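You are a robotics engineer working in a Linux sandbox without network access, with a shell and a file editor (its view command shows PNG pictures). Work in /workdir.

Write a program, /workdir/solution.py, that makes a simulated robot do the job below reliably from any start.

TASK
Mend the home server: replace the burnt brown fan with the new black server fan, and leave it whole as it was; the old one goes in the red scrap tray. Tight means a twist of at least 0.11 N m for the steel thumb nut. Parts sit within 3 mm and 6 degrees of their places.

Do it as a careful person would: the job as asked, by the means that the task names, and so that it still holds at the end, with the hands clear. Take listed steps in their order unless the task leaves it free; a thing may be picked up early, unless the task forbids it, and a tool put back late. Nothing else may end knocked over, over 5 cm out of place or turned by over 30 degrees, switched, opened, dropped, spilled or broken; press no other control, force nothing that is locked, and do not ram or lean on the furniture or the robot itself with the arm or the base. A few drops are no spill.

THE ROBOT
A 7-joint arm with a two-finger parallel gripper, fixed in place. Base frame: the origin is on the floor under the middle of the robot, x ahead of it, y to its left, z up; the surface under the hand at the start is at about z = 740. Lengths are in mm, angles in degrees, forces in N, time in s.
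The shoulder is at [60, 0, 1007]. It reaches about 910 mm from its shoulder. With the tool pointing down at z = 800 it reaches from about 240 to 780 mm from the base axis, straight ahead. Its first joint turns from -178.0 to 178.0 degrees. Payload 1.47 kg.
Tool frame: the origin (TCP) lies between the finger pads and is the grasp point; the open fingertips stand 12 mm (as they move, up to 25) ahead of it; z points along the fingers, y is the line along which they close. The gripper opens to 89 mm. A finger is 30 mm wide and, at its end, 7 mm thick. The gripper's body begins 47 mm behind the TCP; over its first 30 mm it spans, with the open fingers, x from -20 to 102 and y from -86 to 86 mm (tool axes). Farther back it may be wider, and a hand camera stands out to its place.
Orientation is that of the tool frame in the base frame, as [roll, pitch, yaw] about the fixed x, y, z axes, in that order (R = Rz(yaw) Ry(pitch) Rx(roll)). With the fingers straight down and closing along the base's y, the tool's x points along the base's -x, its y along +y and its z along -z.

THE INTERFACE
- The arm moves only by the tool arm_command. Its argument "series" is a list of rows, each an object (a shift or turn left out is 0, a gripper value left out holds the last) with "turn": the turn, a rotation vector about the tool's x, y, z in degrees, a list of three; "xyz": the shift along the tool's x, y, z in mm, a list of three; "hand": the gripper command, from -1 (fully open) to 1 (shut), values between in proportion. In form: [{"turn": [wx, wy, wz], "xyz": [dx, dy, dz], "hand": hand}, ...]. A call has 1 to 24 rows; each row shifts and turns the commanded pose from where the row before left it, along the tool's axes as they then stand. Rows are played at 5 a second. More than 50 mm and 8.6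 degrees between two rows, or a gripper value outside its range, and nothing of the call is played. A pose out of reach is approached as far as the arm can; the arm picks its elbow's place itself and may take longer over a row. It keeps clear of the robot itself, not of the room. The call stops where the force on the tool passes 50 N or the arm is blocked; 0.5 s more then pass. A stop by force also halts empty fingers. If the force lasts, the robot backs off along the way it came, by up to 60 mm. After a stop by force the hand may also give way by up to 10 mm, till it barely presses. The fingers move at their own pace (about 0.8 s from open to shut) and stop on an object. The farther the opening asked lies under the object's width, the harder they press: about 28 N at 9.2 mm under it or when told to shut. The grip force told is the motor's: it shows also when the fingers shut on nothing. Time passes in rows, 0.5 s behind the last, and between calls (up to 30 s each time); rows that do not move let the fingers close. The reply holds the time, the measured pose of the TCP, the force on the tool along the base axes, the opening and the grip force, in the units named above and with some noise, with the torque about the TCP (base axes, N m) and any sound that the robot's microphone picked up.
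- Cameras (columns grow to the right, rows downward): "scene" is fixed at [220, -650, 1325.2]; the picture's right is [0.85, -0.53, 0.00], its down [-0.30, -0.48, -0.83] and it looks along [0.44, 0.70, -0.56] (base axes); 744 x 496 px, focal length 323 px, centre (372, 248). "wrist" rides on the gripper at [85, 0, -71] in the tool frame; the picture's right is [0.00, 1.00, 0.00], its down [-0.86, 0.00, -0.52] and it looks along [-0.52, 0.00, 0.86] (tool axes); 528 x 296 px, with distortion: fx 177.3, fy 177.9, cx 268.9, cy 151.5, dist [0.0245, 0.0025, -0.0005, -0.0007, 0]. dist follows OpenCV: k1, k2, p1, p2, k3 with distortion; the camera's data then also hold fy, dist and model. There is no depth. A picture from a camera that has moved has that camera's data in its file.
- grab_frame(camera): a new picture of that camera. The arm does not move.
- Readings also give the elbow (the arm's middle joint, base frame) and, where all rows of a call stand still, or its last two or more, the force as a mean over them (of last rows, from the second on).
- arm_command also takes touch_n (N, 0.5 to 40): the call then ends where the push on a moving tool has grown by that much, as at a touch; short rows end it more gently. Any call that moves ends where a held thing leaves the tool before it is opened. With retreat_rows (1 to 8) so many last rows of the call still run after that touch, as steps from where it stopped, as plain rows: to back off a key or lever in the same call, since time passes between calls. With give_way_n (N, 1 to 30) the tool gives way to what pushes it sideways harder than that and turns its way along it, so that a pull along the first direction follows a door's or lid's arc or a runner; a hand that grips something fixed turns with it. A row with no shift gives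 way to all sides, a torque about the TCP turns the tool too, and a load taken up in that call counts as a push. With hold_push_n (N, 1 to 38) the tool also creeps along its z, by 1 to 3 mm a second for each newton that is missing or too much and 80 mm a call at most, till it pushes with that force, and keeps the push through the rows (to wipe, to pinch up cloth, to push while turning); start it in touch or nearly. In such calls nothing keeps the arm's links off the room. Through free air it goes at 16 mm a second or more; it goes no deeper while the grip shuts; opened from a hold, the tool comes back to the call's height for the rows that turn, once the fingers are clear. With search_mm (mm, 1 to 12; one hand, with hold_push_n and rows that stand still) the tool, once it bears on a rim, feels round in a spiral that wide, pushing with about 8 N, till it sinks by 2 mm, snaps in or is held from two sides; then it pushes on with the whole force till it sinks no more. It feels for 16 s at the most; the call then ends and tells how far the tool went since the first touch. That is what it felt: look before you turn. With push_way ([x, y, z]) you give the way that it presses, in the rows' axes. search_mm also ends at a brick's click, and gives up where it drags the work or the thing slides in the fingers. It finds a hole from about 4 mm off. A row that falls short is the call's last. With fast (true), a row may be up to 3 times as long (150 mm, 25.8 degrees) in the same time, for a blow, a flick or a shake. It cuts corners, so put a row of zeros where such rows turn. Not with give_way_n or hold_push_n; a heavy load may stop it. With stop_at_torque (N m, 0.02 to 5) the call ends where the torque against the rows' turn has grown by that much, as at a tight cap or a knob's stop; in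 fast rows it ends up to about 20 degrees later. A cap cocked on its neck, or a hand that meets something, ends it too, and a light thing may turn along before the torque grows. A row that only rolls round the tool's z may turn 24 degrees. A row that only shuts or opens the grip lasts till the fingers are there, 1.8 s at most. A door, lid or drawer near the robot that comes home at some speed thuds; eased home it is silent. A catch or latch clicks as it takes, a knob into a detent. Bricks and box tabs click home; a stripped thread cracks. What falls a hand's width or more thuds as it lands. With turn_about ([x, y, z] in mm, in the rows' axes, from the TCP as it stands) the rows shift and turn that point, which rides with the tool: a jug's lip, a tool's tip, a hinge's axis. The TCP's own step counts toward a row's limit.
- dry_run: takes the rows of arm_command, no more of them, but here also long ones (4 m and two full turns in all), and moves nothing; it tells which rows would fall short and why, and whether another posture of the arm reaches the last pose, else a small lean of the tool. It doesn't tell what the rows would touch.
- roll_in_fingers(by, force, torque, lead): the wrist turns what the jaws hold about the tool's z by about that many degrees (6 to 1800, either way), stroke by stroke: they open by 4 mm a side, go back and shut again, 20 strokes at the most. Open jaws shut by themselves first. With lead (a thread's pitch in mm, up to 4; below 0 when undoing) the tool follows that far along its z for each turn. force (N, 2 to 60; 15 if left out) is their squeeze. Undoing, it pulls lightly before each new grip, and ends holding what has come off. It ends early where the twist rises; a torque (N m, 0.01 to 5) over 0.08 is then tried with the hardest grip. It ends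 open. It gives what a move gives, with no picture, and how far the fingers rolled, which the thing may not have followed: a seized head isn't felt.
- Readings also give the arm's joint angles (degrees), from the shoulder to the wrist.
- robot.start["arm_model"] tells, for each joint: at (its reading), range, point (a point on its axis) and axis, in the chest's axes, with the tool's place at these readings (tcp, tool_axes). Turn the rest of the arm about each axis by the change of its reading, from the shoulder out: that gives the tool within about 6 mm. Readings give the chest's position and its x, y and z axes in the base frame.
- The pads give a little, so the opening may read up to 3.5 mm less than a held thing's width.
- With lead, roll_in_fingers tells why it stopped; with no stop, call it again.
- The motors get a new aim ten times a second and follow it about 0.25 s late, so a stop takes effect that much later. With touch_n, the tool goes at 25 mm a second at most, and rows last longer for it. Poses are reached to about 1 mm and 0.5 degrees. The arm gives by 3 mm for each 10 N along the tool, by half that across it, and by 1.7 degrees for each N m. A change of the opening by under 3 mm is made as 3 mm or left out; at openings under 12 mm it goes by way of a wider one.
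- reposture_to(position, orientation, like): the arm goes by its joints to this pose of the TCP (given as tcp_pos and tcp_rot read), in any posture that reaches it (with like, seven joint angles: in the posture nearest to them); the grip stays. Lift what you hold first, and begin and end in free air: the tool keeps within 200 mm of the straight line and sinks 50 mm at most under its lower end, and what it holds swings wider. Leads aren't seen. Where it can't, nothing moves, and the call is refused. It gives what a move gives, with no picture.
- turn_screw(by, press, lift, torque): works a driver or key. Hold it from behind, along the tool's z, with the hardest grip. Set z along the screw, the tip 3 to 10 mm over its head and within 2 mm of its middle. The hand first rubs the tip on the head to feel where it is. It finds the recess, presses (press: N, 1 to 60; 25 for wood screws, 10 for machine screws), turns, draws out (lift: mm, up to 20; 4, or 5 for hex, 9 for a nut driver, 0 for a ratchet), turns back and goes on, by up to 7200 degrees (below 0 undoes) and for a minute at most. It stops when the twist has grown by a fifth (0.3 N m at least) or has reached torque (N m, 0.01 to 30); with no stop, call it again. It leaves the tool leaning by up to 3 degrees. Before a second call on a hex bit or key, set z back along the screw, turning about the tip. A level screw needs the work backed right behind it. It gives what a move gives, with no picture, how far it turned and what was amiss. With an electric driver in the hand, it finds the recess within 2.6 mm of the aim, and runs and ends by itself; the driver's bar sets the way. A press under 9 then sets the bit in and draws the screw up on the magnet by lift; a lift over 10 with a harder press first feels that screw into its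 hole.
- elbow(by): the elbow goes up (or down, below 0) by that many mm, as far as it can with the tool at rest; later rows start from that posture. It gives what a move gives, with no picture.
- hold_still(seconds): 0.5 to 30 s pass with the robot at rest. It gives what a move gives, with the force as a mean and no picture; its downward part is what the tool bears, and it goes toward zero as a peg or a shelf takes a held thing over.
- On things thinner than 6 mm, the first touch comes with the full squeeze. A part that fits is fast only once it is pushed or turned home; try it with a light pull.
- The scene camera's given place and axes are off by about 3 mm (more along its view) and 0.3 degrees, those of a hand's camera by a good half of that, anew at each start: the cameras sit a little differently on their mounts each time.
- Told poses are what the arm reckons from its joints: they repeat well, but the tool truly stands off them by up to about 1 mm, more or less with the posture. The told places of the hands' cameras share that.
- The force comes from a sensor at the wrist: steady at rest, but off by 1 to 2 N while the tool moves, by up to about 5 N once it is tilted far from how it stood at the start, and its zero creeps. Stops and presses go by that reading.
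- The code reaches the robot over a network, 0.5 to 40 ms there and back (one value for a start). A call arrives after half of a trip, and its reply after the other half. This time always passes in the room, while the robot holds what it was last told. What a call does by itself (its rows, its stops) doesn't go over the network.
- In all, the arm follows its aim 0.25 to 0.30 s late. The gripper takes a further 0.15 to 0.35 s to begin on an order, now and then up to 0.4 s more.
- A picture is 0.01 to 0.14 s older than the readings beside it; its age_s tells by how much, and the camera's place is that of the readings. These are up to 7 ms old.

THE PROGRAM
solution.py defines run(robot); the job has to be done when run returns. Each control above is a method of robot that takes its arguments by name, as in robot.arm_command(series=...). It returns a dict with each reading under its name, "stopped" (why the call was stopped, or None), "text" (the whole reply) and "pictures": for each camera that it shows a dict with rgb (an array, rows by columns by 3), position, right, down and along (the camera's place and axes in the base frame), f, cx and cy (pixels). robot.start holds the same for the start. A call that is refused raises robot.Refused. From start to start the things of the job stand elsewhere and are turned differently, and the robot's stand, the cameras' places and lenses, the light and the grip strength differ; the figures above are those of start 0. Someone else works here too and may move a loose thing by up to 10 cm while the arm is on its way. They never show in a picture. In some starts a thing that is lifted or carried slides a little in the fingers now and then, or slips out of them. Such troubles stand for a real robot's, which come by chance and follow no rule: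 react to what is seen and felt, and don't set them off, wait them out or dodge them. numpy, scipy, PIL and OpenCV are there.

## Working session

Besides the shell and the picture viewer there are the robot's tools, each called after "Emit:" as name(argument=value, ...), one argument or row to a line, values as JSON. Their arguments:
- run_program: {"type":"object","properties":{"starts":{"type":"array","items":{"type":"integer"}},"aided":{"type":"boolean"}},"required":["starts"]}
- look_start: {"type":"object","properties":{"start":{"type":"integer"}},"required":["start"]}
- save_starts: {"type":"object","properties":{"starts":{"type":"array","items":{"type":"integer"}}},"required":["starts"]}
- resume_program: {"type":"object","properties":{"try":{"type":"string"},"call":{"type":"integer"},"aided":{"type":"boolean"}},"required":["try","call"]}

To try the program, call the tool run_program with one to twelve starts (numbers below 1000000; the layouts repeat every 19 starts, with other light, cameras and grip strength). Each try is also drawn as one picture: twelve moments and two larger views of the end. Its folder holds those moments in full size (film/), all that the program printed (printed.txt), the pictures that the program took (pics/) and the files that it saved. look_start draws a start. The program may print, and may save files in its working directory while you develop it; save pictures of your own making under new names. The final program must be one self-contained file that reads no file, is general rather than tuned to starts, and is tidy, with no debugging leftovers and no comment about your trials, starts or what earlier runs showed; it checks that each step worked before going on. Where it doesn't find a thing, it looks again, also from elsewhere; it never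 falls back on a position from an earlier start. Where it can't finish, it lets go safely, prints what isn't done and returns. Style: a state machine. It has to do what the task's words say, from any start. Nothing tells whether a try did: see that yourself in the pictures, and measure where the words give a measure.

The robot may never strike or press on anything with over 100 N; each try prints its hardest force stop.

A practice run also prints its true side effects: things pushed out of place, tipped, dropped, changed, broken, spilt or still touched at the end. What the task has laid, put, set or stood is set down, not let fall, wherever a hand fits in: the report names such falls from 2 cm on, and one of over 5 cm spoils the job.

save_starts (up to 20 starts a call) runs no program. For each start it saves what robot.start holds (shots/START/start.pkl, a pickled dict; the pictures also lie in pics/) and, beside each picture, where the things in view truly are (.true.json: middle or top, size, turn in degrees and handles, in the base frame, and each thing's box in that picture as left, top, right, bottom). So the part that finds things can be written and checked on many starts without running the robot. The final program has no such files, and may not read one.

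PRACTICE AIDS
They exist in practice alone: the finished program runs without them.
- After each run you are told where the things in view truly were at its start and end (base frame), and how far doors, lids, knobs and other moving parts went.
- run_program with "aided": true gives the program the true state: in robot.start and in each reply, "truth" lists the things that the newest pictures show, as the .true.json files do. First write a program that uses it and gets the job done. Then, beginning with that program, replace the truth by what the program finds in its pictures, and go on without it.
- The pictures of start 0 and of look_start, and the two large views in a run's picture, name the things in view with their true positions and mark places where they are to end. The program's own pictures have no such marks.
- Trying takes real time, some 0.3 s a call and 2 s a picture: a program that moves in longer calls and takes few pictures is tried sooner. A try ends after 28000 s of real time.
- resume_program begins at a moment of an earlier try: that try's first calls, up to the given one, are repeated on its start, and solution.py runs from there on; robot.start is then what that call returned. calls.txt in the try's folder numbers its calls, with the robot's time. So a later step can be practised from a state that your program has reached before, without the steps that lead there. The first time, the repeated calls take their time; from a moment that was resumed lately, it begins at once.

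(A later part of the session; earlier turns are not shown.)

```bash
cd /workdir && cat dev/src/a_head.py dev/src/e_arm.py
```

```text
"""Replace the burnt fan of the home server: nuts off, bar off, fans swapped, bar on, nuts tight."""
from collections import Counter
from contextlib import suppress
from dataclasses import dataclass, field, replace
from itertools import product

import cv2
import numpy as np
from scipy.optimize import least_squares
from scipy.spatial.transform import Rotation

# The parts, in mm. Heights count from the table.
STUD_SPAN = 180.0
NUT_TOP = 60.5
NUT_HEIGHT = 13.0
NUT_WIDTH = 20.0
NUT_PROFILE = ((2.7, 6.5), (10, 6.5), (10, -3.5), (6, -3.5), (6, -6.5), (2.7, -6.5))
PITCH = 0.8
BAR_SEAT = 45.0
BAR_SIZE = (204.0, 14.0)
BAR_PLATE = 3.0
HANDLE_SIZE = (60.0, 12.0)
HANDLE_TOP = 17.0
FAN_SIZE = (40.0, 28.0)
FAN_HEIGHT = 40.0
FAN_SEAT = 5.0
FAN_SLOTS = (-52.0, 0.0, 52.0)
ARROW_OFFSET = 12.4
CASE_SIZE = (264.0, 213.0)
CASE_OFFSET = 21.0
CASE_BLOCKS = (  # u, v, length, width, height
    (0, 21, 264, 213, 5), (-131, 21, 3, 213, 31), (131, 21, 3, 213, 31), (0, -84, 264, 3, 31), (0, 127, 264, 3, 31),
    (-60, -64, 100, 33, 20), (60, -64, 100, 33, 20), (0, 0, 152, 34, 19), (-90, 0, 11, 11, 61), (90, 0, 11, 11, 61),
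    (-77, 88, 37, 60, 26), (0, 89, 56, 49, 28), (102, 86, 49, 81, 26))
TRAY_SIZE = (120.0, 100.0)
TRAY_FLOOR = 4.0
TRAY_RIM = 28.0
TALL = 260.0

# The hand.
FULL_OPENING = 88.8
FINGER_TIP = 25.0
FINGER_WIDTH = 30.0
STRONG_LEAN = 30.0
UP = np.array([0.0, 0.0, 1.0])


# ---------------------------------------------------------------- geometry

def wrap(angle, period=360.0):
    return (angle + period / 2) % period - period / 2


def shortfall(value, wanted):
    return np.maximum(wanted - value, 0)


def heading(vector):
    return float(np.degrees(np.arctan2(vector[1], vector[0])))


def towards(angle):
    return np.array([np.cos(np.radians(angle)), np.sin(np.radians(angle))])


def at(point, z):
    return np.array([point[0], point[1], z], float)


def unit(vector):
    return vector / np.linalg.norm(vector)


def distance(a, b):
    return float(np.hypot(a[0] - b[0], a[1] - b[1]))


def pointing_down(facing, lean=0.0, tilt=0.0):
    """Tool axes: camera side towards `facing`, fingertips swung that way by `lean` and sideways by `tilt` degrees."""
    return Rotation.from_euler('ZYX', (facing, -lean, 180 + tilt), degrees=True).as_matrix()


class Frame:
    """A place and a direction on the table; u runs along the direction, v to its left."""

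    def __init__(self, origin, yaw=0.0):
        self.origin = np.array(origin[:2], float)
        self.yaw = float(yaw)
        self.axes = np.array([towards(yaw), towards(yaw + 90)])

    def point(self, u, v=0.0):
        return self.origin + np.multiply.outer(u, self.axes[0]) + np.multiply.outer(v, self.axes[1])

    def local(self, points):
        return (np.asarray(points)[..., :2] - self.origin) @ self.axes.T

    def moved(self, u, v=0.0, turn=0.0):
        return Frame(self.point(u, v), self.yaw + turn)

    def corners(self, size):
        return self.point(np.array((-1, 1, 1, -1)) * size[0] / 2, np.array((-1, -1, 1, 1)) * size[1] / 2)

    def gap(self, points, size):
        """Distance of the points from a rectangle of this size round the origin."""
        outside = np.maximum(np.abs(self.local(points)) - np.divide(size, 2), 0)
        return np.linalg.norm(outside, axis=-1)


# ---------------------------------------------------------------- the arm

class Dropped(Exception):
    """The held thing has left the fingers."""


class Failed(Exception):
    """A step did not work; it may be tried again."""


class Hopeless(Exception):
    """The job cannot be finished."""


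@dataclass
class Pose:
    point: np.ndarray
    z: float
    facing: float
    lean: float = 0.0
    tilt: float = 0.0

    @property
    def position(self):
        return at(self.point, self.z)

    @property
    def axes(self):
        return pointing_down(self.facing, self.lean, self.tilt)

    def at_height(self, z):
        return replace(self, z=z)

    def hand(self, opening):
        return self.position + hand_outline(opening) @ self.axes.T


class Arm:
    """Moves in the base frame, by keeping track of the commanded pose that the rows count from."""

    def __init__(self, robot):
        self.robot = robot
        self.reading = robot.start
        self.aim, self.aim_axes = self.position, self.axes
        self.holding = False
        model = robot.start['arm_model']
        joints = np.array(model['point'], float)
        along = np.array(model['tool_axes'], float)[2]
        hand = np.array(model['tcp']) - joints[4]
        self.shoulder = np.array(robot.start['chest position']) + joints[0] @ np.array(robot.start['chest axes'])
        self.links = np.linalg.norm(joints[[3, 4]] - joints[[1, 3]], axis=1)
        self.kink = np.arccos(abs(unit(joints[4] - joints[3]) @ model['axis'][4]))
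        self.hand_length = abs(hand @ along)
        self.hand_offset = np.linalg.norm(np.cross(hand, along))

    @property
    def position(self):
        return np.array(self.reading['tcp_pos'], float)

    @property
    def axes(self):
        return Rotation.from_euler('xyz', self.reading['tcp_rot'], degrees=True).as_matrix()

    @property
    def pose(self):
        """The commanded pose, rid of slight slants."""
        facing, pitch, roll = Rotation.from_matrix(self.aim_axes).as_euler('ZYX', degrees=True)
        lean, tilt = (angle if abs(angle) > 4 else 0.0 for angle in (-pitch, wrap(roll - 180)))
        return Pose(self.aim[:2], self.aim[2], facing, lean, tilt)

    @property
    def opening(self):
        return float(self.reading['grip_width'])

    def bearing(self, point):
        return heading(np.subtract(point[:2], self.shoulder[:2]))

    def radius(self, point):
        return distance(point, self.shoulder)

    def out_at(self, bearing, radius):
        return self.shoulder[:2] + radius * towards(bearing)

    def twist(self, point, facing):
        """How far the last joint stands from its middle."""
        return wrap(facing - self.bearing(point))

    def wrist(self, position, axes, forearm=None):
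        """The wrist's place from the shoulder, and the way from it to the tool's axis."""
        along = axes[:, 2]
        flange = position - self.hand_length * along - self.shoulder
        forearm = flange if forearm is None else forearm
        across = unit(forearm - (forearm @ along) * along)
        return flange - self.hand_offset * across, across

    def in_reach(self, position, axes, margin):
        return np.linalg.norm(self.wrist(position, axes)[0]) < self.links.sum() - margin

    def at_ease(self, pose):
        """Whether the wrist is bent, off its limits and away from the body, in the pose and halfway into its slant."""
        upper, lower = self.links
        for share in (1, 0.5):
            axes, forearm = pointing_down(pose.facing, share * pose.lean, share * pose.tilt), None
            for _ in range(4):
                wrist, across = self.wrist(pose.position, axes, forearm)
                stretch = np.linalg.norm(wrist)
                dip = np.arccos(min((stretch ** 2 + lower ** 2 - upper ** 2) / (2 * stretch * lower), 1)) + self.kink
                slope = np.arcsin(wrist[2] / stretch) - dip
                forearm = at(np.cos(slope) * towards(heading(wrist)), np.sin(slope))
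            bend, turn = np.degrees(np.arccos(forearm @ axes[:, 2])), heading(across @ axes)
            if bend < 20 or abs(turn) > 162 or np.hypot(*wrist[:2]) < 270 + abs(pose.lean):
                return False
        return True

    def reaches(self, pose):
        return self.in_reach(pose.position, pose.axes, 8) and self.radius(pose.point) > 300

    def drawn_in(self, pose, radius):
        """The pose, brought towards the shoulder till it is within that radius."""
        return replace(pose, point=self.out_at(self.bearing(pose.point), min(radius, self.radius(pose.point))))

    def leaning(self, point, heights, facing):
        """The most upright pose that reaches the point at all of these heights, or None."""
        outward = np.sign(np.cos(np.radians(self.twist(point, facing))))
        for lean in (0, 5, 10, 15, 20, 25, 30, 35):
            poses = [Pose(point, z, facing, outward * lean) for z in heights]
            if all(map(self.reaches, poses)) and poses[0].lean > -16:
                return poses[0]
        return None

    def eased(self, pose):
        """The pose without a strong lean; such leans are gone into and out of on the spot."""
        if pose.lean <= STRONG_LEAN:
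            return pose
        return self.leaning(pose.point, [pose.z], pose.facing) or pose

    def play(self, way, opening=None, **limits):
        """Plays one call through the given places and axes of the tool; returns whether it was stopped."""
        start, rows = self.aim, []
        for position, axes in way:
            shift = np.round((position - self.aim) @ self.aim_axes, 1)
            turn = np.round(Rotation.from_matrix(self.aim_axes.T @ axes).as_rotvec(degrees=True), 1)
            rows.append({'xyz': shift.tolist(), 'turn': turn.tolist()})
            self.aim = self.aim + self.aim_axes @ shift
            self.aim_axes = self.aim_axes @ Rotation.from_rotvec(turn, degrees=True).as_matrix()
        if opening is not None:
            rows[0]['hand'] = float(np.clip(1 - 2 * opening / FULL_OPENING, -1, 1))
        self.reading = self.robot.arm_command(series=rows, **limits)
        stopped = bool(self.reading['stopped'])
        line = self.aim - start
        if stopped and 'touch_n' in limits and line @ line > 1:
            self.aim = start + line * np.clip((self.position - start) @ line / (line @ line), 0, 1)
        elif stopped or 'hold_push_n' in limits:
            self.aim, self.aim_axes = self.position, self.axes
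        pressing = np.linalg.norm(self.reading['force']) > 2
        if np.linalg.norm(self.aim - self.position) > (5.0 if pressing else 1.8):
            self.aim = self.position
        if Rotation.from_matrix(self.aim_axes.T @ self.axes).magnitude() > np.radians(2.0 if pressing else 0.8):
            self.aim_axes = self.axes
        if self.holding and (self.opening < 7 or 'left the tool' in str(self.reading['stopped'])):
            self.holding = False
            raise Dropped
        if 'blocked' in str(self.reading['stopped']):
            raise Failed('the arm is blocked')
        return stopped

    def way_through(self, poses, step):
        way, position, axes = [], self.aim, self.aim_axes
        for pose in poses:
            swing = (self.twist(pose.point, pose.facing) - self.twist(position, heading(axes[:, 1]) + 90)
                     + wrap(self.bearing(pose.point) - self.bearing(position)))
            swing = np.radians(swing if abs(swing) < 340 else wrap(swing)) * UP
            tilt = (Rotation.from_rotvec(-swing) * Rotation.from_matrix(pose.axes @ axes.T)).as_rotvec()
            shift = pose.position - position
            turn = np.degrees(np.linalg.norm(swing) + np.linalg.norm(tilt))
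            count = int(max(np.linalg.norm(shift) / step, turn / 8.2) + 0.98)
            for share in np.arange(1, count + 1) / count:
                turned = Rotation.from_rotvec(swing * share) * Rotation.from_rotvec(tilt * share)
                way.append((position + shift * share, turned.as_matrix() @ axes))
            position, axes = pose.position, pose.axes
        return way + [(position, axes)]

    def move(self, *poses, step=35.0, opening=None):
        """Goes through free air by way of the poses."""
        for _ in range(2):
            way = self.way_through(poses, step)
            while way:
                count = 20 if 24 < len(way) < 28 else 24
                rows, way = way[:count], way[count:]
                before = (self.aim, self.aim_axes)
                if self.play(rows, opening):
                    raise Failed('the arm was stopped on its way: %s' % self.reading['stopped'])
                if np.linalg.norm(self.reading['force']) > 10:
                    self.play([before, *rows][-2:-6:-1])
                    raise Failed('the hand met something on its way')
            if np.linalg.norm(self.position - poses[-1].position) < 1.8:
                return
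            poses = poses[-1:]
        if np.linalg.norm(self.position - poses[-1].position) > 4:
            raise Failed('a pose is out of reach')

    def feel(self, z, force, step=1.5):
        """Goes straight down or up to a height; returns whether a touch of that force came first."""
        heights = np.linspace(self.aim[2], z, int(abs(z - self.aim[2]) / step) + 2)[1:]
        way = [(at(self.aim, height), self.aim_axes) for height in heights]
        return any(self.play(way[first:first + 24], touch_n=force) for first in range(0, len(way), 24))

    def feel_in(self, force):
        """Searches round the place of a touch till the held part sinks in."""
        self.play([(self.aim, self.aim_axes)] * 4, hold_push_n=force, search_mm=4)

    def roll(self, angle, sink=0.0, per_row=23.5, **limits):
        """Turns about the tool's axis, clockwise from above; returns whether a limit stopped it."""
        count = int(abs(angle) / per_row) + 1
        return self.play([(self.aim + sink * share * self.aim_axes[:, 2],
                           self.aim_axes @ Rotation.from_euler('z', angle * share, degrees=True).as_matrix())
                          for share in np.arange(1, count + 1) / count], **limits)

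    def weight(self):
        """The downward pull on the tool at rest."""
        self.reading = self.robot.hold_still(seconds=0.5)
        return -float(self.reading['force'][2])

    def set_fingers(self, opening):
        self.holding = False
        self.play([(self.aim, self.aim_axes)], opening)

    def grip(self, width, light=False):
        """Shuts on a thing of this width; returns whether that is what the fingers met."""
        self.set_fingers(width - 6 if light else 0)
        return width - 4 < self.opening < width + 2

    def contorted(self):
        """Whether the wrist has flipped or wound over, or the upper arm stays turned far when the elbow is lifted."""
        if abs(self.reading['joint angles'][2]) > 35:
            self.reading = self.robot.elbow(by=100)
        _, _, upper_arm, _, forearm, wrist, hand = self.reading['joint angles']
        wound = abs(self.twist(self.aim, self.pose.facing) + hand) > 180
        return wound or abs(upper_arm) > 70 or abs(forearm) > 90 or wrist < 0

    def unwind(self, pose):
        """Goes by the joints to a pose high in free air, in the plain posture with the elbow up."""
        like = [self.bearing(pose.point), 0, 0, 90, 0, 90, -self.twist(pose.point, pose.facing)]
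        orientation = Rotation.from_matrix(pose.axes).as_euler('xyz', degrees=True).tolist()
        self.reading = self.robot.reposture_to(position=pose.position.tolist(), orientation=orientation, like=like)
        self.aim, self.aim_axes = pose.position, pose.axes
```

```bash
cd /workdir && sed -n 1,480p dev/src/f_job.py
```

```text
# ---------------------------------------------------------------- the job

@dataclass(eq=False)
class Kind:
    """A kind of part. Gripped `width` wide, it has the TCP `hold` over its underside; it is seen by a face
    `mark` over its underside, and that is `seat` over the table when it is fitted."""
    size: tuple
    height: float
    width: float
    opening: float
    hold: float
    mark: float
    seat: float
    skin: Skin


NUT = Kind((NUT_WIDTH, NUT_WIDTH), NUT_HEIGHT, NUT_WIDTH, 36, 27.0, NUT_HEIGHT, BAR_SEAT + BAR_PLATE,
           Skin.of_turned_steel(NUT_PROFILE))
BAR = Kind(BAR_SIZE, HANDLE_TOP, HANDLE_SIZE[1], 30, 30.0, BAR_PLATE, BAR_SEAT,
           Skin.of_blocks(((*BAR_SIZE, BAR_PLATE), (BAR_PLATE - HANDLE_TOP) / 2),
                          ((*HANDLE_SIZE, HANDLE_TOP - BAR_PLATE), BAR_PLATE / 2)))
FAN = Kind(FAN_SIZE, FAN_HEIGHT, FAN_SIZE[1], 44, 45.0, FAN_HEIGHT, FAN_SEAT,
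           Skin.of_blocks(((*FAN_SIZE, FAN_HEIGHT), 0)))

TRAVEL = 120.0
SURVEY = 150.0
LOOK = 200.0
OVERVIEW = 345.0
LEANS = (0, -22, 22, 45, 56, 64)
TILTS = (-40, 40)
STROKE = 200.0
STROKE_LEAD = PITCH * STROKE / 360
LOOSE_NUT_RISE = 5.0
SEATED_TORQUE = 0.12
TIGHT_TORQUE = 0.2
FIRM_TORQUE = 0.27
PATIENCE = 12


@dataclass(eq=False)
class Part:
    """`place` is one of: server, hand, table, tray, lost. The fields from `hold` on tell how it sits in the hand."""
    name: str
    kind: Kind
    place: str
    slot: float = 0.0
    tight: bool = True
    frame: Frame = None
    body: Body = None
    misses: list = field(default_factory=list)
    hold: float = 0.0
    offset: float = 0.0
    skew: float = 0.0
    tries_left: int = 0


@dataclass
class Grip:
    """A way to take a part as it lies, and the slant of the hand in which to lay it down again."""
    cost: float
    pose: Pose
    width: float
    opening: float
    skew: float
    goal: Pose


def lead_of(stroke):
    """How far the hand follows a nut in the stroke of this number: along the thread, and no farther."""
    return STROKE_LEAD if stroke * STROKE_LEAD < LOOSE_NUT_RISE else 0.0


def place_pads(middle, width, slack, points, faces, beyond, relief):
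    """The places of the TCP, turned like `middle`, that set the pads on two faces of a part, and their costs.

    `points` are those of the part between the pads, and `beyond` those that the fingers have to miss."""
    aside, depth, margin = np.reshape(np.meshgrid(range(-20, 21, 2), (19, 11), (1, 3)), (3, -1))
    axes, tip = middle.axes, finger_tip(width)
    lowest = axes @ (-np.sign(middle.lean) * FINGER_WIDTH / 2, 0, tip)
    tcps = middle.position - lowest + np.outer(aside, at(towards(middle.facing), 0)) - np.outer(depth, UP)
    hand = np.vstack([hand_outline(width + slack), hand_outline(width)]) @ axes.T
    tcps[:, 2] += np.maximum(margin - relief.clearance(tcps[:, None] + hand), 0)

    def on_pad(some):
        x, _, z = np.moveaxis((some - tcps[:, None]) @ axes, -1, 0)
        return np.minimum(tip - z, FINGER_WIDTH / 2 - np.abs(x))

    x, _, z = np.moveaxis((points - tcps[:, None]) @ axes, -1, 0)
    cover = np.minimum(*(on_pad(face).max(axis=1) for face in faces))
    costs = 0.2 * np.abs(aside) - 5 * margin - 4 * np.minimum(cover, 10) - on_pad(points).mean(axis=1) / 2
    sound = (cover > 2.5) & np.all(z > -18 - np.abs(x) / 4, axis=1) & np.all(on_pad(beyond) < -3, axis=1)
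    return tcps[sound], costs[sound]


class Job:
    """The state machine: each state is a method that returns the next one."""

    def __init__(self, robot):
        self.robot = robot
        self.arm = Arm(robot)
        self.mount = np.zeros(6)
        self.table_z = 740.0
        self.server = self.table = self.tray = None
        self.stations, self.surveys = {}, {}
        self.air = 0.0
        self.nuts = [Part(name, NUT, 'server', side * STUD_SPAN / 2)
                     for name, side in (('left nut', -1), ('right nut', 1))]
        self.bar = Part('bar', BAR, 'server')
        self.old_fan = Part('burnt fan', FAN, 'server')
        self.new_fan = Part('new fan', FAN, 'lost')
        self.parts = [*self.nuts, self.bar, self.old_fan, self.new_fan]
        self.part = None
        self.visits = Counter()

    def run(self):
        state = self.find_server
        while state:
            self.visits[state, self.part] += 1
            if state != self.choose and self.visits[state, self.part] > PATIENCE:
                break
            try:
                state = state()
            except Dropped:
                print('%s: the %s slipped' % (state.__name__, self.part.name))
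                self.left_at('lost')
                state = self.recover
            except (Failed, self.robot.Refused) as trouble:
                print('%s: %s' % (state.__name__, trouble))
                state = self.recover
            except Hopeless as trouble:
                print(trouble)
                break
        if state:
            self.give_up()

    # ------------------------------------------------------------ looking

    def z(self, height):
        return self.table_z + height

    def snap(self):
        view = View(self.robot.grab_frame(camera='wrist')['pictures']['wrist'], self.mount)
        view.hide_fingers(self.arm.position, self.arm.axes, self.arm.opening)
        if self.arm.holding:
            length = BAR_SIZE[0] / 2 if self.part.kind is BAR else 22
            corners = [(x, y, z) for x in (-length, length) for y in np.array((-0.5, 0.5)) * (self.arm.opening + 5)
                       for z in (self.part.kind.hold + 5, self.part.kind.hold - self.part.kind.mark - 2)]
            view.hide(self.arm.position + np.array(corners) @ self.arm.axes.T)
        return view

    def look(self, pose, opening=None):
        self.travel(pose, opening)
        return self.snap()

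    def rise(self):
        """Takes the hand up over everything that stands on the table."""
        here = self.arm.pose
        high = here.at_height(max(here.z, self.z(TRAVEL)))
        if here.z < high.z - 1 or here.lean > STRONG_LEAN:
            self.arm.move(high, self.arm.eased(high), step=20)

    def unwind(self):
        """Brings the arm back into its plain posture, high over the table's near edge."""
        bearing = self.arm.bearing(self.arm.aim)
        pose = Pose(self.arm.out_at(bearing, 480), self.z(OVERVIEW + 60), bearing)
        with suppress(Failed):
            self.arm.move(replace(pose, facing=self.arm.pose.facing))
        for lean in (0, 30, 50):
            with suppress(self.robot.Refused):
                self.arm.unwind(replace(pose, lean=lean))
                break

    def ways_to(self, pose):
        """The straight way to a pose, and detours ever nearer to the robot."""
        high = pose.at_height(max(pose.z, self.z(TRAVEL)))
        arrival = [self.arm.eased(high), high, pose]
        yield arrival
        for radius in range(640, 390, -60):
            yield [self.arm.drawn_in(each, radius) for each in (self.arm.pose, arrival[0])] + arrival

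    def hazard(self, poses):
        """Whether a way leaves the arm's reach, and how much of the hand comes close to something tall at worst."""
        way, hand = self.arm.way_through(poses, 35), hand_outline(self.arm.opening)
        brushes = max(self.table.brushes(position + hand @ axes.T) for position, axes in way) if self.table else 0
        return not all(self.arm.in_reach(position, axes, 0) for position, axes in way), brushes

    def travel(self, pose, opening=None):
        here, way = self.arm.pose, [pose]
        if distance(here.point, pose.point) > 12 or abs(wrap(here.facing - pose.facing)) > 12:
            self.rise()
            if self.arm.contorted():
                self.unwind()
            way = min(self.ways_to(pose), key=self.hazard)
        self.arm.move(*way, step=25 if self.arm.holding else 35, opening=opening)

    def overview(self, bearing, radius=560.0, outward=False):
        point = self.arm.out_at(bearing, min(radius, 620.0) + 80 * outward)
        return Pose(point, self.z(OVERVIEW), bearing, 40 if outward else 20)

    def station(self, u, height=TRAVEL, turn=180):
        return Pose(self.server.point(u), self.z(height), self.server.yaw + turn)

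    def high_station(self):
        return self.overview(self.arm.bearing(self.server.origin), self.arm.radius(self.server.origin) - 30)

    def locate(self, u, turn=180):
        """Hovers over a place on the bar's line and finds the server anew; returns the view from there."""
        for _ in range(5):
            view = self.look(self.station(u, turn=turn))
            found = self.stations[round(u), turn].find(view, self.server)
            if found is None:
                found = self.stations['high'].find(self.look(self.high_station()), self.server)
                if found is None:
                    raise Failed('the server is not where it was')
                self.server = found
                continue
            settled = distance(found.point(u), self.server.point(u)) < 2 and abs(found.yaw - self.server.yaw) < 1
            self.server = found
            if settled:
                return view
        raise Failed('the server could not be located')

    def map_table(self, spread=22):
        middle = self.high_station()
        side = 1 if self.arm.bearing(self.arm.position) > middle.facing else -1
        poses = [self.overview(middle.facing + side * swing * spread, self.arm.radius(middle.point), outward)
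                 for swing, outward in ((1, False), (1, True), (0, False), (-1, True), (-1, False))]
        views = [self.look(pose, None if self.arm.holding else FULL_OPENING) for pose in poses]
        self.table = Table(views, self.server, self.table_z, self.arm.shoulder)

    def relief(self):
        """What is known to stand on the table, but for the part in question."""
        blocks = [(self.server.moved(u, v), size, height) for u, v, *size, height in CASE_BLOCKS]
        blocks += [(self.server.moved(u), FAN_SIZE, FAN_SEAT + FAN_HEIGHT) for u in FAN_SLOTS if u != self.old_fan.slot]
        if self.tray:
            length, width = TRAY_SIZE
            blocks += [(self.tray, TRAY_SIZE, TRAY_FLOOR)]
            blocks += [(self.tray.moved(side * length / 2), (6, width), TRAY_RIM) for side in (-1, 1)]
            blocks += [(self.tray.moved(0, side * width / 2), (length, 6), TRAY_RIM) for side in (-1, 1)]
        for part in self.parts:
            if part is self.part or part.place in ('hand', 'lost'):
                continue
            frame, level = (self.server.moved(part.slot), part.kind.seat) if part.place == 'server' else (part.frame, 0)
            blocks += [(frame, part.kind.size, level + part.kind.mark)]
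            if part.kind is BAR:
                blocks += [(frame, HANDLE_SIZE, level + HANDLE_TOP)]
        return Relief(self.table, blocks)

    def lookout(self, point, height, facing=None):
        """The pose nearest to one over the point that is in reach and clear of tall things."""
        bearing = self.arm.bearing(point)
        if facing is None:
            facing = bearing + (90 if self.arm.twist(self.arm.position, self.arm.pose.facing) > 0 else -90)
        for inward in sorted(range(405, -300, -15), key=abs):
            pose = Pose(point - inward * towards(bearing), self.z(height), facing)
            if self.arm.reaches(pose) and not self.table.brushes(pose.hand(FULL_OPENING)):
                return pose
        raise Failed('there is no pose to look from')

    def survey(self, frame, height):
        """Views of a place from four sides."""
        sides = [frame.moved(0, v, turn) for turn, v in ((180, -60), (180, 60), (0, 60), (0, -60))]
        order = -1 if abs(wrap(self.arm.pose.facing - frame.yaw)) < 90 else 1
        views = [self.look(self.lookout(side.point(30), height, side.yaw), FULL_OPENING) for side in sides[::order]]
        return views[::order]

    def survey_server(self):
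        """Plans of the server from four sides, without the places of the nuts."""
        middle = self.server.moved(0, CASE_OFFSET)
        views = self.survey(middle, SURVEY)
        for view, nut in product(views, self.nuts):
            view.hide(at(self.server.point(nut.slot), self.z(NUT.seat + NUT_HEIGHT / 2)) + 1.25 * NUT.skin.points)
        return [Plan(view, middle, self.z(20), (260, 230), 1.0) for view in views]

    def paint(self, rgb):
        """How well each colour suits the part in question."""
        if self.part is self.bar:
            return blueness(rgb)
        if self.part is self.old_fan:
            return brownness(rgb)
        if self.part is self.new_fan:
            return self.table.darkness(rgb) * (1 - brownness(rgb))
        return greyness(rgb) * (1 - self.table.darkness(rgb))

    def spot(self, view, guess, within):
        """The frame of the part, if it stands upright on the table near the guess."""
        part = self.part
        z = self.z(part.kind.mark)
        if part.kind is FAN:
            frame = find_fan(view, guess, z, within)
        elif part.kind is BAR:
            frame = find_bar(view, guess, z, within)
        else:
            point = find_nut(view, guess.origin, z, within)
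            frame = None if point is None else Frame(point, guess.yaw)
        if frame is None:
            return None
        footing = np.vstack([frame.corners(np.multiply(part.kind.size, 0.8)), frame.origin])
        if self.relief().height(footing).any() or not self.table.read(self.table.top, frame.origin):
            return None
        plan = Plan(view, frame, z, 40, 1.0)
        middle = box(plan.u, plan.v, *part.kind.size) < -2
        beside = plan.seen & (box(plan.u, plan.v, *part.kind.size) > 8)
        suits = self.paint(plan.rgb)[middle].mean() > 0.4
        return frame if suits and self.table.shows_bare(plan)[beside].mean() > 0.25 else None

    def offset_in_hand(self, part, view):
        """How far the held part seems to sit along the tool's x, or None."""
        view = View(view.picture, self.mount)
        hand = Frame(self.arm.position, self.arm.pose.facing)
        z = self.arm.position[2] - part.kind.hold + part.kind.mark
        if part.kind is NUT:
            point = find_nut(view, hand.origin, z, 10)
        elif part.kind is FAN:
            frame = find_fan(view, hand.moved(0, 0, part.skew), z, 20, 0)
            point = frame and frame.origin
        else:
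            hole = hand.moved(STUD_SPAN / 2)
            frame, score = find_shape(view, hole, z, 12, 0, bar_hole_shape, 10, blueness, 0.1, (0.4,))
            point = frame.point(-STUD_SPAN / 2) if score > 0.5 else None
        return None if point is None else float(hand.local(point)[0])

    # ------------------------------------------------------------ getting to know the scene

    def find_server(self):
        """Finds the blue bar between its nuts, and makes sure of it from a second viewpoint."""
        around, z = self.arm.shoulder[:2], self.z(BAR_SEAT + 8)
        sightings = [entry for picture in self.robot.start['pictures'].values()
                     for entry in find_clamped_bars(View(picture), around, z, 780, 2)]
        sightings = [frame for frame, _ in sorted(sightings, key=lambda entry: -entry[1])]
        first = self.arm.bearing(self.arm.position)
        bearings = [self.arm.bearing(frame.origin) for frame in sightings[:2]]
        bearings += [first + swing for swing in (-35, 0, -70, 35, -100)]
        self.arm.move(self.arm.pose.at_height(max(self.arm.pose.z, self.z(OVERVIEW))), opening=FULL_OPENING)
        for bearing in bearings:
            pose = self.overview(bearing)
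            found = find_clamped_bars(self.look(pose), pose.point, z, 350, 1)
            if not found or found[0][1] < 0.7:
                continue
            frame = found[0][0]
            second = self.look(self.overview(self.arm.bearing(frame.origin) + 12))
            again = find_clamped_bars(second, frame.origin, z, 30, 1)
            if again and again[0][1] > 0.75 and distance(again[0][0].origin, frame.origin) < 15:
                tangent = self.arm.bearing(frame.origin) - 90
                self.server = Frame(again[0][0].origin, tangent + wrap(again[0][0].yaw - tangent, 180))
                return self.calibrate
        raise Hopeless('The server is not to be seen.')

    def calibrate(self):
        """Views both nuts from all round and touches one; that fixes the camera's mount, the studs and the height."""
        left, right = (nut.slot for nut in self.nuts)
        sightings = []

        def sight(pose, within):
            view = self.look(pose)
            points = [find_nut(view, self.server.point(u), self.z(NUT_TOP), within) for u in (left, right)]
            sightings.extend((view.picture, side, view.project(at(point, self.z(NUT_TOP))))
                             for side, point in zip((-1, 1), points) if point is not None)
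            return view, points

        _, points = sight(self.station(0, TRAVEL + 40, 90), 22)
        if any(point is None for point in points) or abs(distance(*points) - STUD_SPAN) > 12:
            raise Failed('the two nuts are not to be seen')
        self.server = Frame(np.mean(points, axis=0), heading(points[1] - points[0]))
        for u in (right, left):
            sight(self.station(u, turn=0), 12)
        views = {(round(u), turn): sight(self.station(u, turn=turn), 12)[0]
                 for u, turn in ((0, 0), (0, 180), (right, 180), (left, 180))}
        if len(sightings) < 8:
            raise Failed('the nuts were seen too seldom')
        self.mount, self.server, _ = calibrate(sightings, self.server, self.z(NUT_TOP))
        self.table_z = self.touch_top(left, NUT_TOP) - NUT_TOP
        self.mount, self.server, misfit = calibrate(sightings, self.server, self.z(NUT_TOP))
        if misfit > 0.5:
            raise Failed('the views of the nuts disagree')
        for key, view in views.items():
            view.remount(self.mount)
            self.stations[key] = Likeness(view, self.server, self.z(30))
        self.map_table()
        self.stations['high'] = Likeness(self.table.views[2], self.server, self.z(30))
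        self.tray = self.seek_tray()
        self.part = self.new_fan
        return self.search_map

    def touch_top(self, u, height):
        """The level of something on the bar's line, expected at that height, felt with the shut fingers."""
        facing = self.arm.pose.facing
        pose = Pose(self.server.point(u), self.z(height + FINGER_TIP + 14), facing)
        self.travel(pose.at_height(self.z(TRAVEL)), 0)
        self.arm.move(pose)
        if not self.arm.feel(pose.z - 24, 3):
            raise Failed('nothing was felt under the fingers')
        top = self.arm.position[2] - FINGER_TIP + 0.5
        self.arm.move(pose.at_height(self.z(TRAVEL)))
        return top

    # ------------------------------------------------------------ what comes next

    def choose(self):
        if self.part and self.part.place == 'hand':
            return self.use_for(self.part)
        if self.part and self.part.place == 'lost':
            return self.search_nearby if self.part.frame else self.search_table
        if NUT not in self.surveys or self.old_fan.place == 'tray' and FAN not in self.surveys:
            return self.memorise
        if self.old_fan.place == 'server':
            self.part = next(part for part in (*self.nuts, self.bar, self.old_fan) if part.place == 'server')
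            return {NUT: self.undo_nut, BAR: self.lift_bar, FAN: self.pull_fan}[self.part.kind]
        for self.part in (self.old_fan, self.new_fan, self.bar, *self.nuts):
            if self.part.place in ('table', 'lost'):
                return self.fetch if self.part.place == 'table' else self.choose
            if not self.part.tight:
                return self.tighten_nut
        return self.inspect

    def use_for(self, part):
        if part is self.old_fan:
            return self.scrap_fan
        if part.tries_left == 0:
            return self.park
        part.tries_left -= 1
        return {NUT: self.fit_nut, BAR: self.fit_bar, FAN: self.fit_fan}[part.kind]

    def memorise(self):
        """Notes how the server looks, whole for the nuts and open for the fan, to tell later what fell into it."""
        self.travel(self.station(0), FULL_OPENING)
        self.locate(0)
        self.surveys[FAN if self.old_fan.place == 'tray' else NUT] = self.survey_server()
        return self.choose

    def recover(self):
        """Gets the hand clear after a setback."""
        if not self.arm.holding and self.arm.opening > 3 and self.arm.reading['finger_force'] > 5:
            self.arm.set_fingers(self.arm.opening + 12)
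        with suppress(Failed):
            self.rise()
        return self.choose if self.table else self.find_server

    # ------------------------------------------------------------ taking and leaving parts

    def lower_round(self, pose, opening, above=22):
        """Lowers the open fingers round a part, ready to stop at a touch."""
        self.travel(pose.at_height(pose.z + above), opening)
        if self.arm.feel(pose.z, 6, step=4) and self.arm.position[2] > pose.z + 2.5:
            raise Failed('the fingers met something beside the %s' % self.part.name)

    def now_holds(self, hold, tries_left=0, skew=0.0):
        part = self.part
        self.arm.holding, part.place = True, 'hand'
        part.hold, part.offset, part.skew, part.tries_left = hold, 0.0, skew, tries_left

    def left_at(self, place):
        part, pose = self.part, self.arm.pose
        part.place, part.frame = place, Frame(pose.point, pose.facing).moved(part.offset, 0, part.skew)

    def take(self, skew, tries_left=0):
        """Grips the part between the fingers and notes how it sits."""
        part = self.part
        if not self.arm.grip(part.kind.width):
            raise Failed('the fingers did not close on the %s' % part.name)
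        self.now_holds(part.kind.hold, tries_left, skew=skew)
        part.offset = self.offset_in_hand(part, self.snap()) or 0.0

    def pull_out(self, place):
        """Lifts the gripped part off its place; one that sticks is left there."""
        if self.arm.feel(self.arm.pose.z + 20, 10, step=3):
            self.let_go(place)
            raise Failed('the %s sticks' % self.part.name)

    def set_down(self, pose, above=30):
        """Lowers the held part till it stands, at about the pose's height."""
        self.travel(pose.at_height(pose.z + above))
        if not self.arm.feel(pose.z - 30, 3, step=2):
            raise Failed('the %s found nothing to stand on' % self.part.name)

    def let_go(self, place, slack=16):
        pose = self.arm.pose
        if pose.tilt:
            self.arm.move(pose.at_height(pose.z + 6))
        self.arm.set_fingers(self.arm.opening + slack)
```

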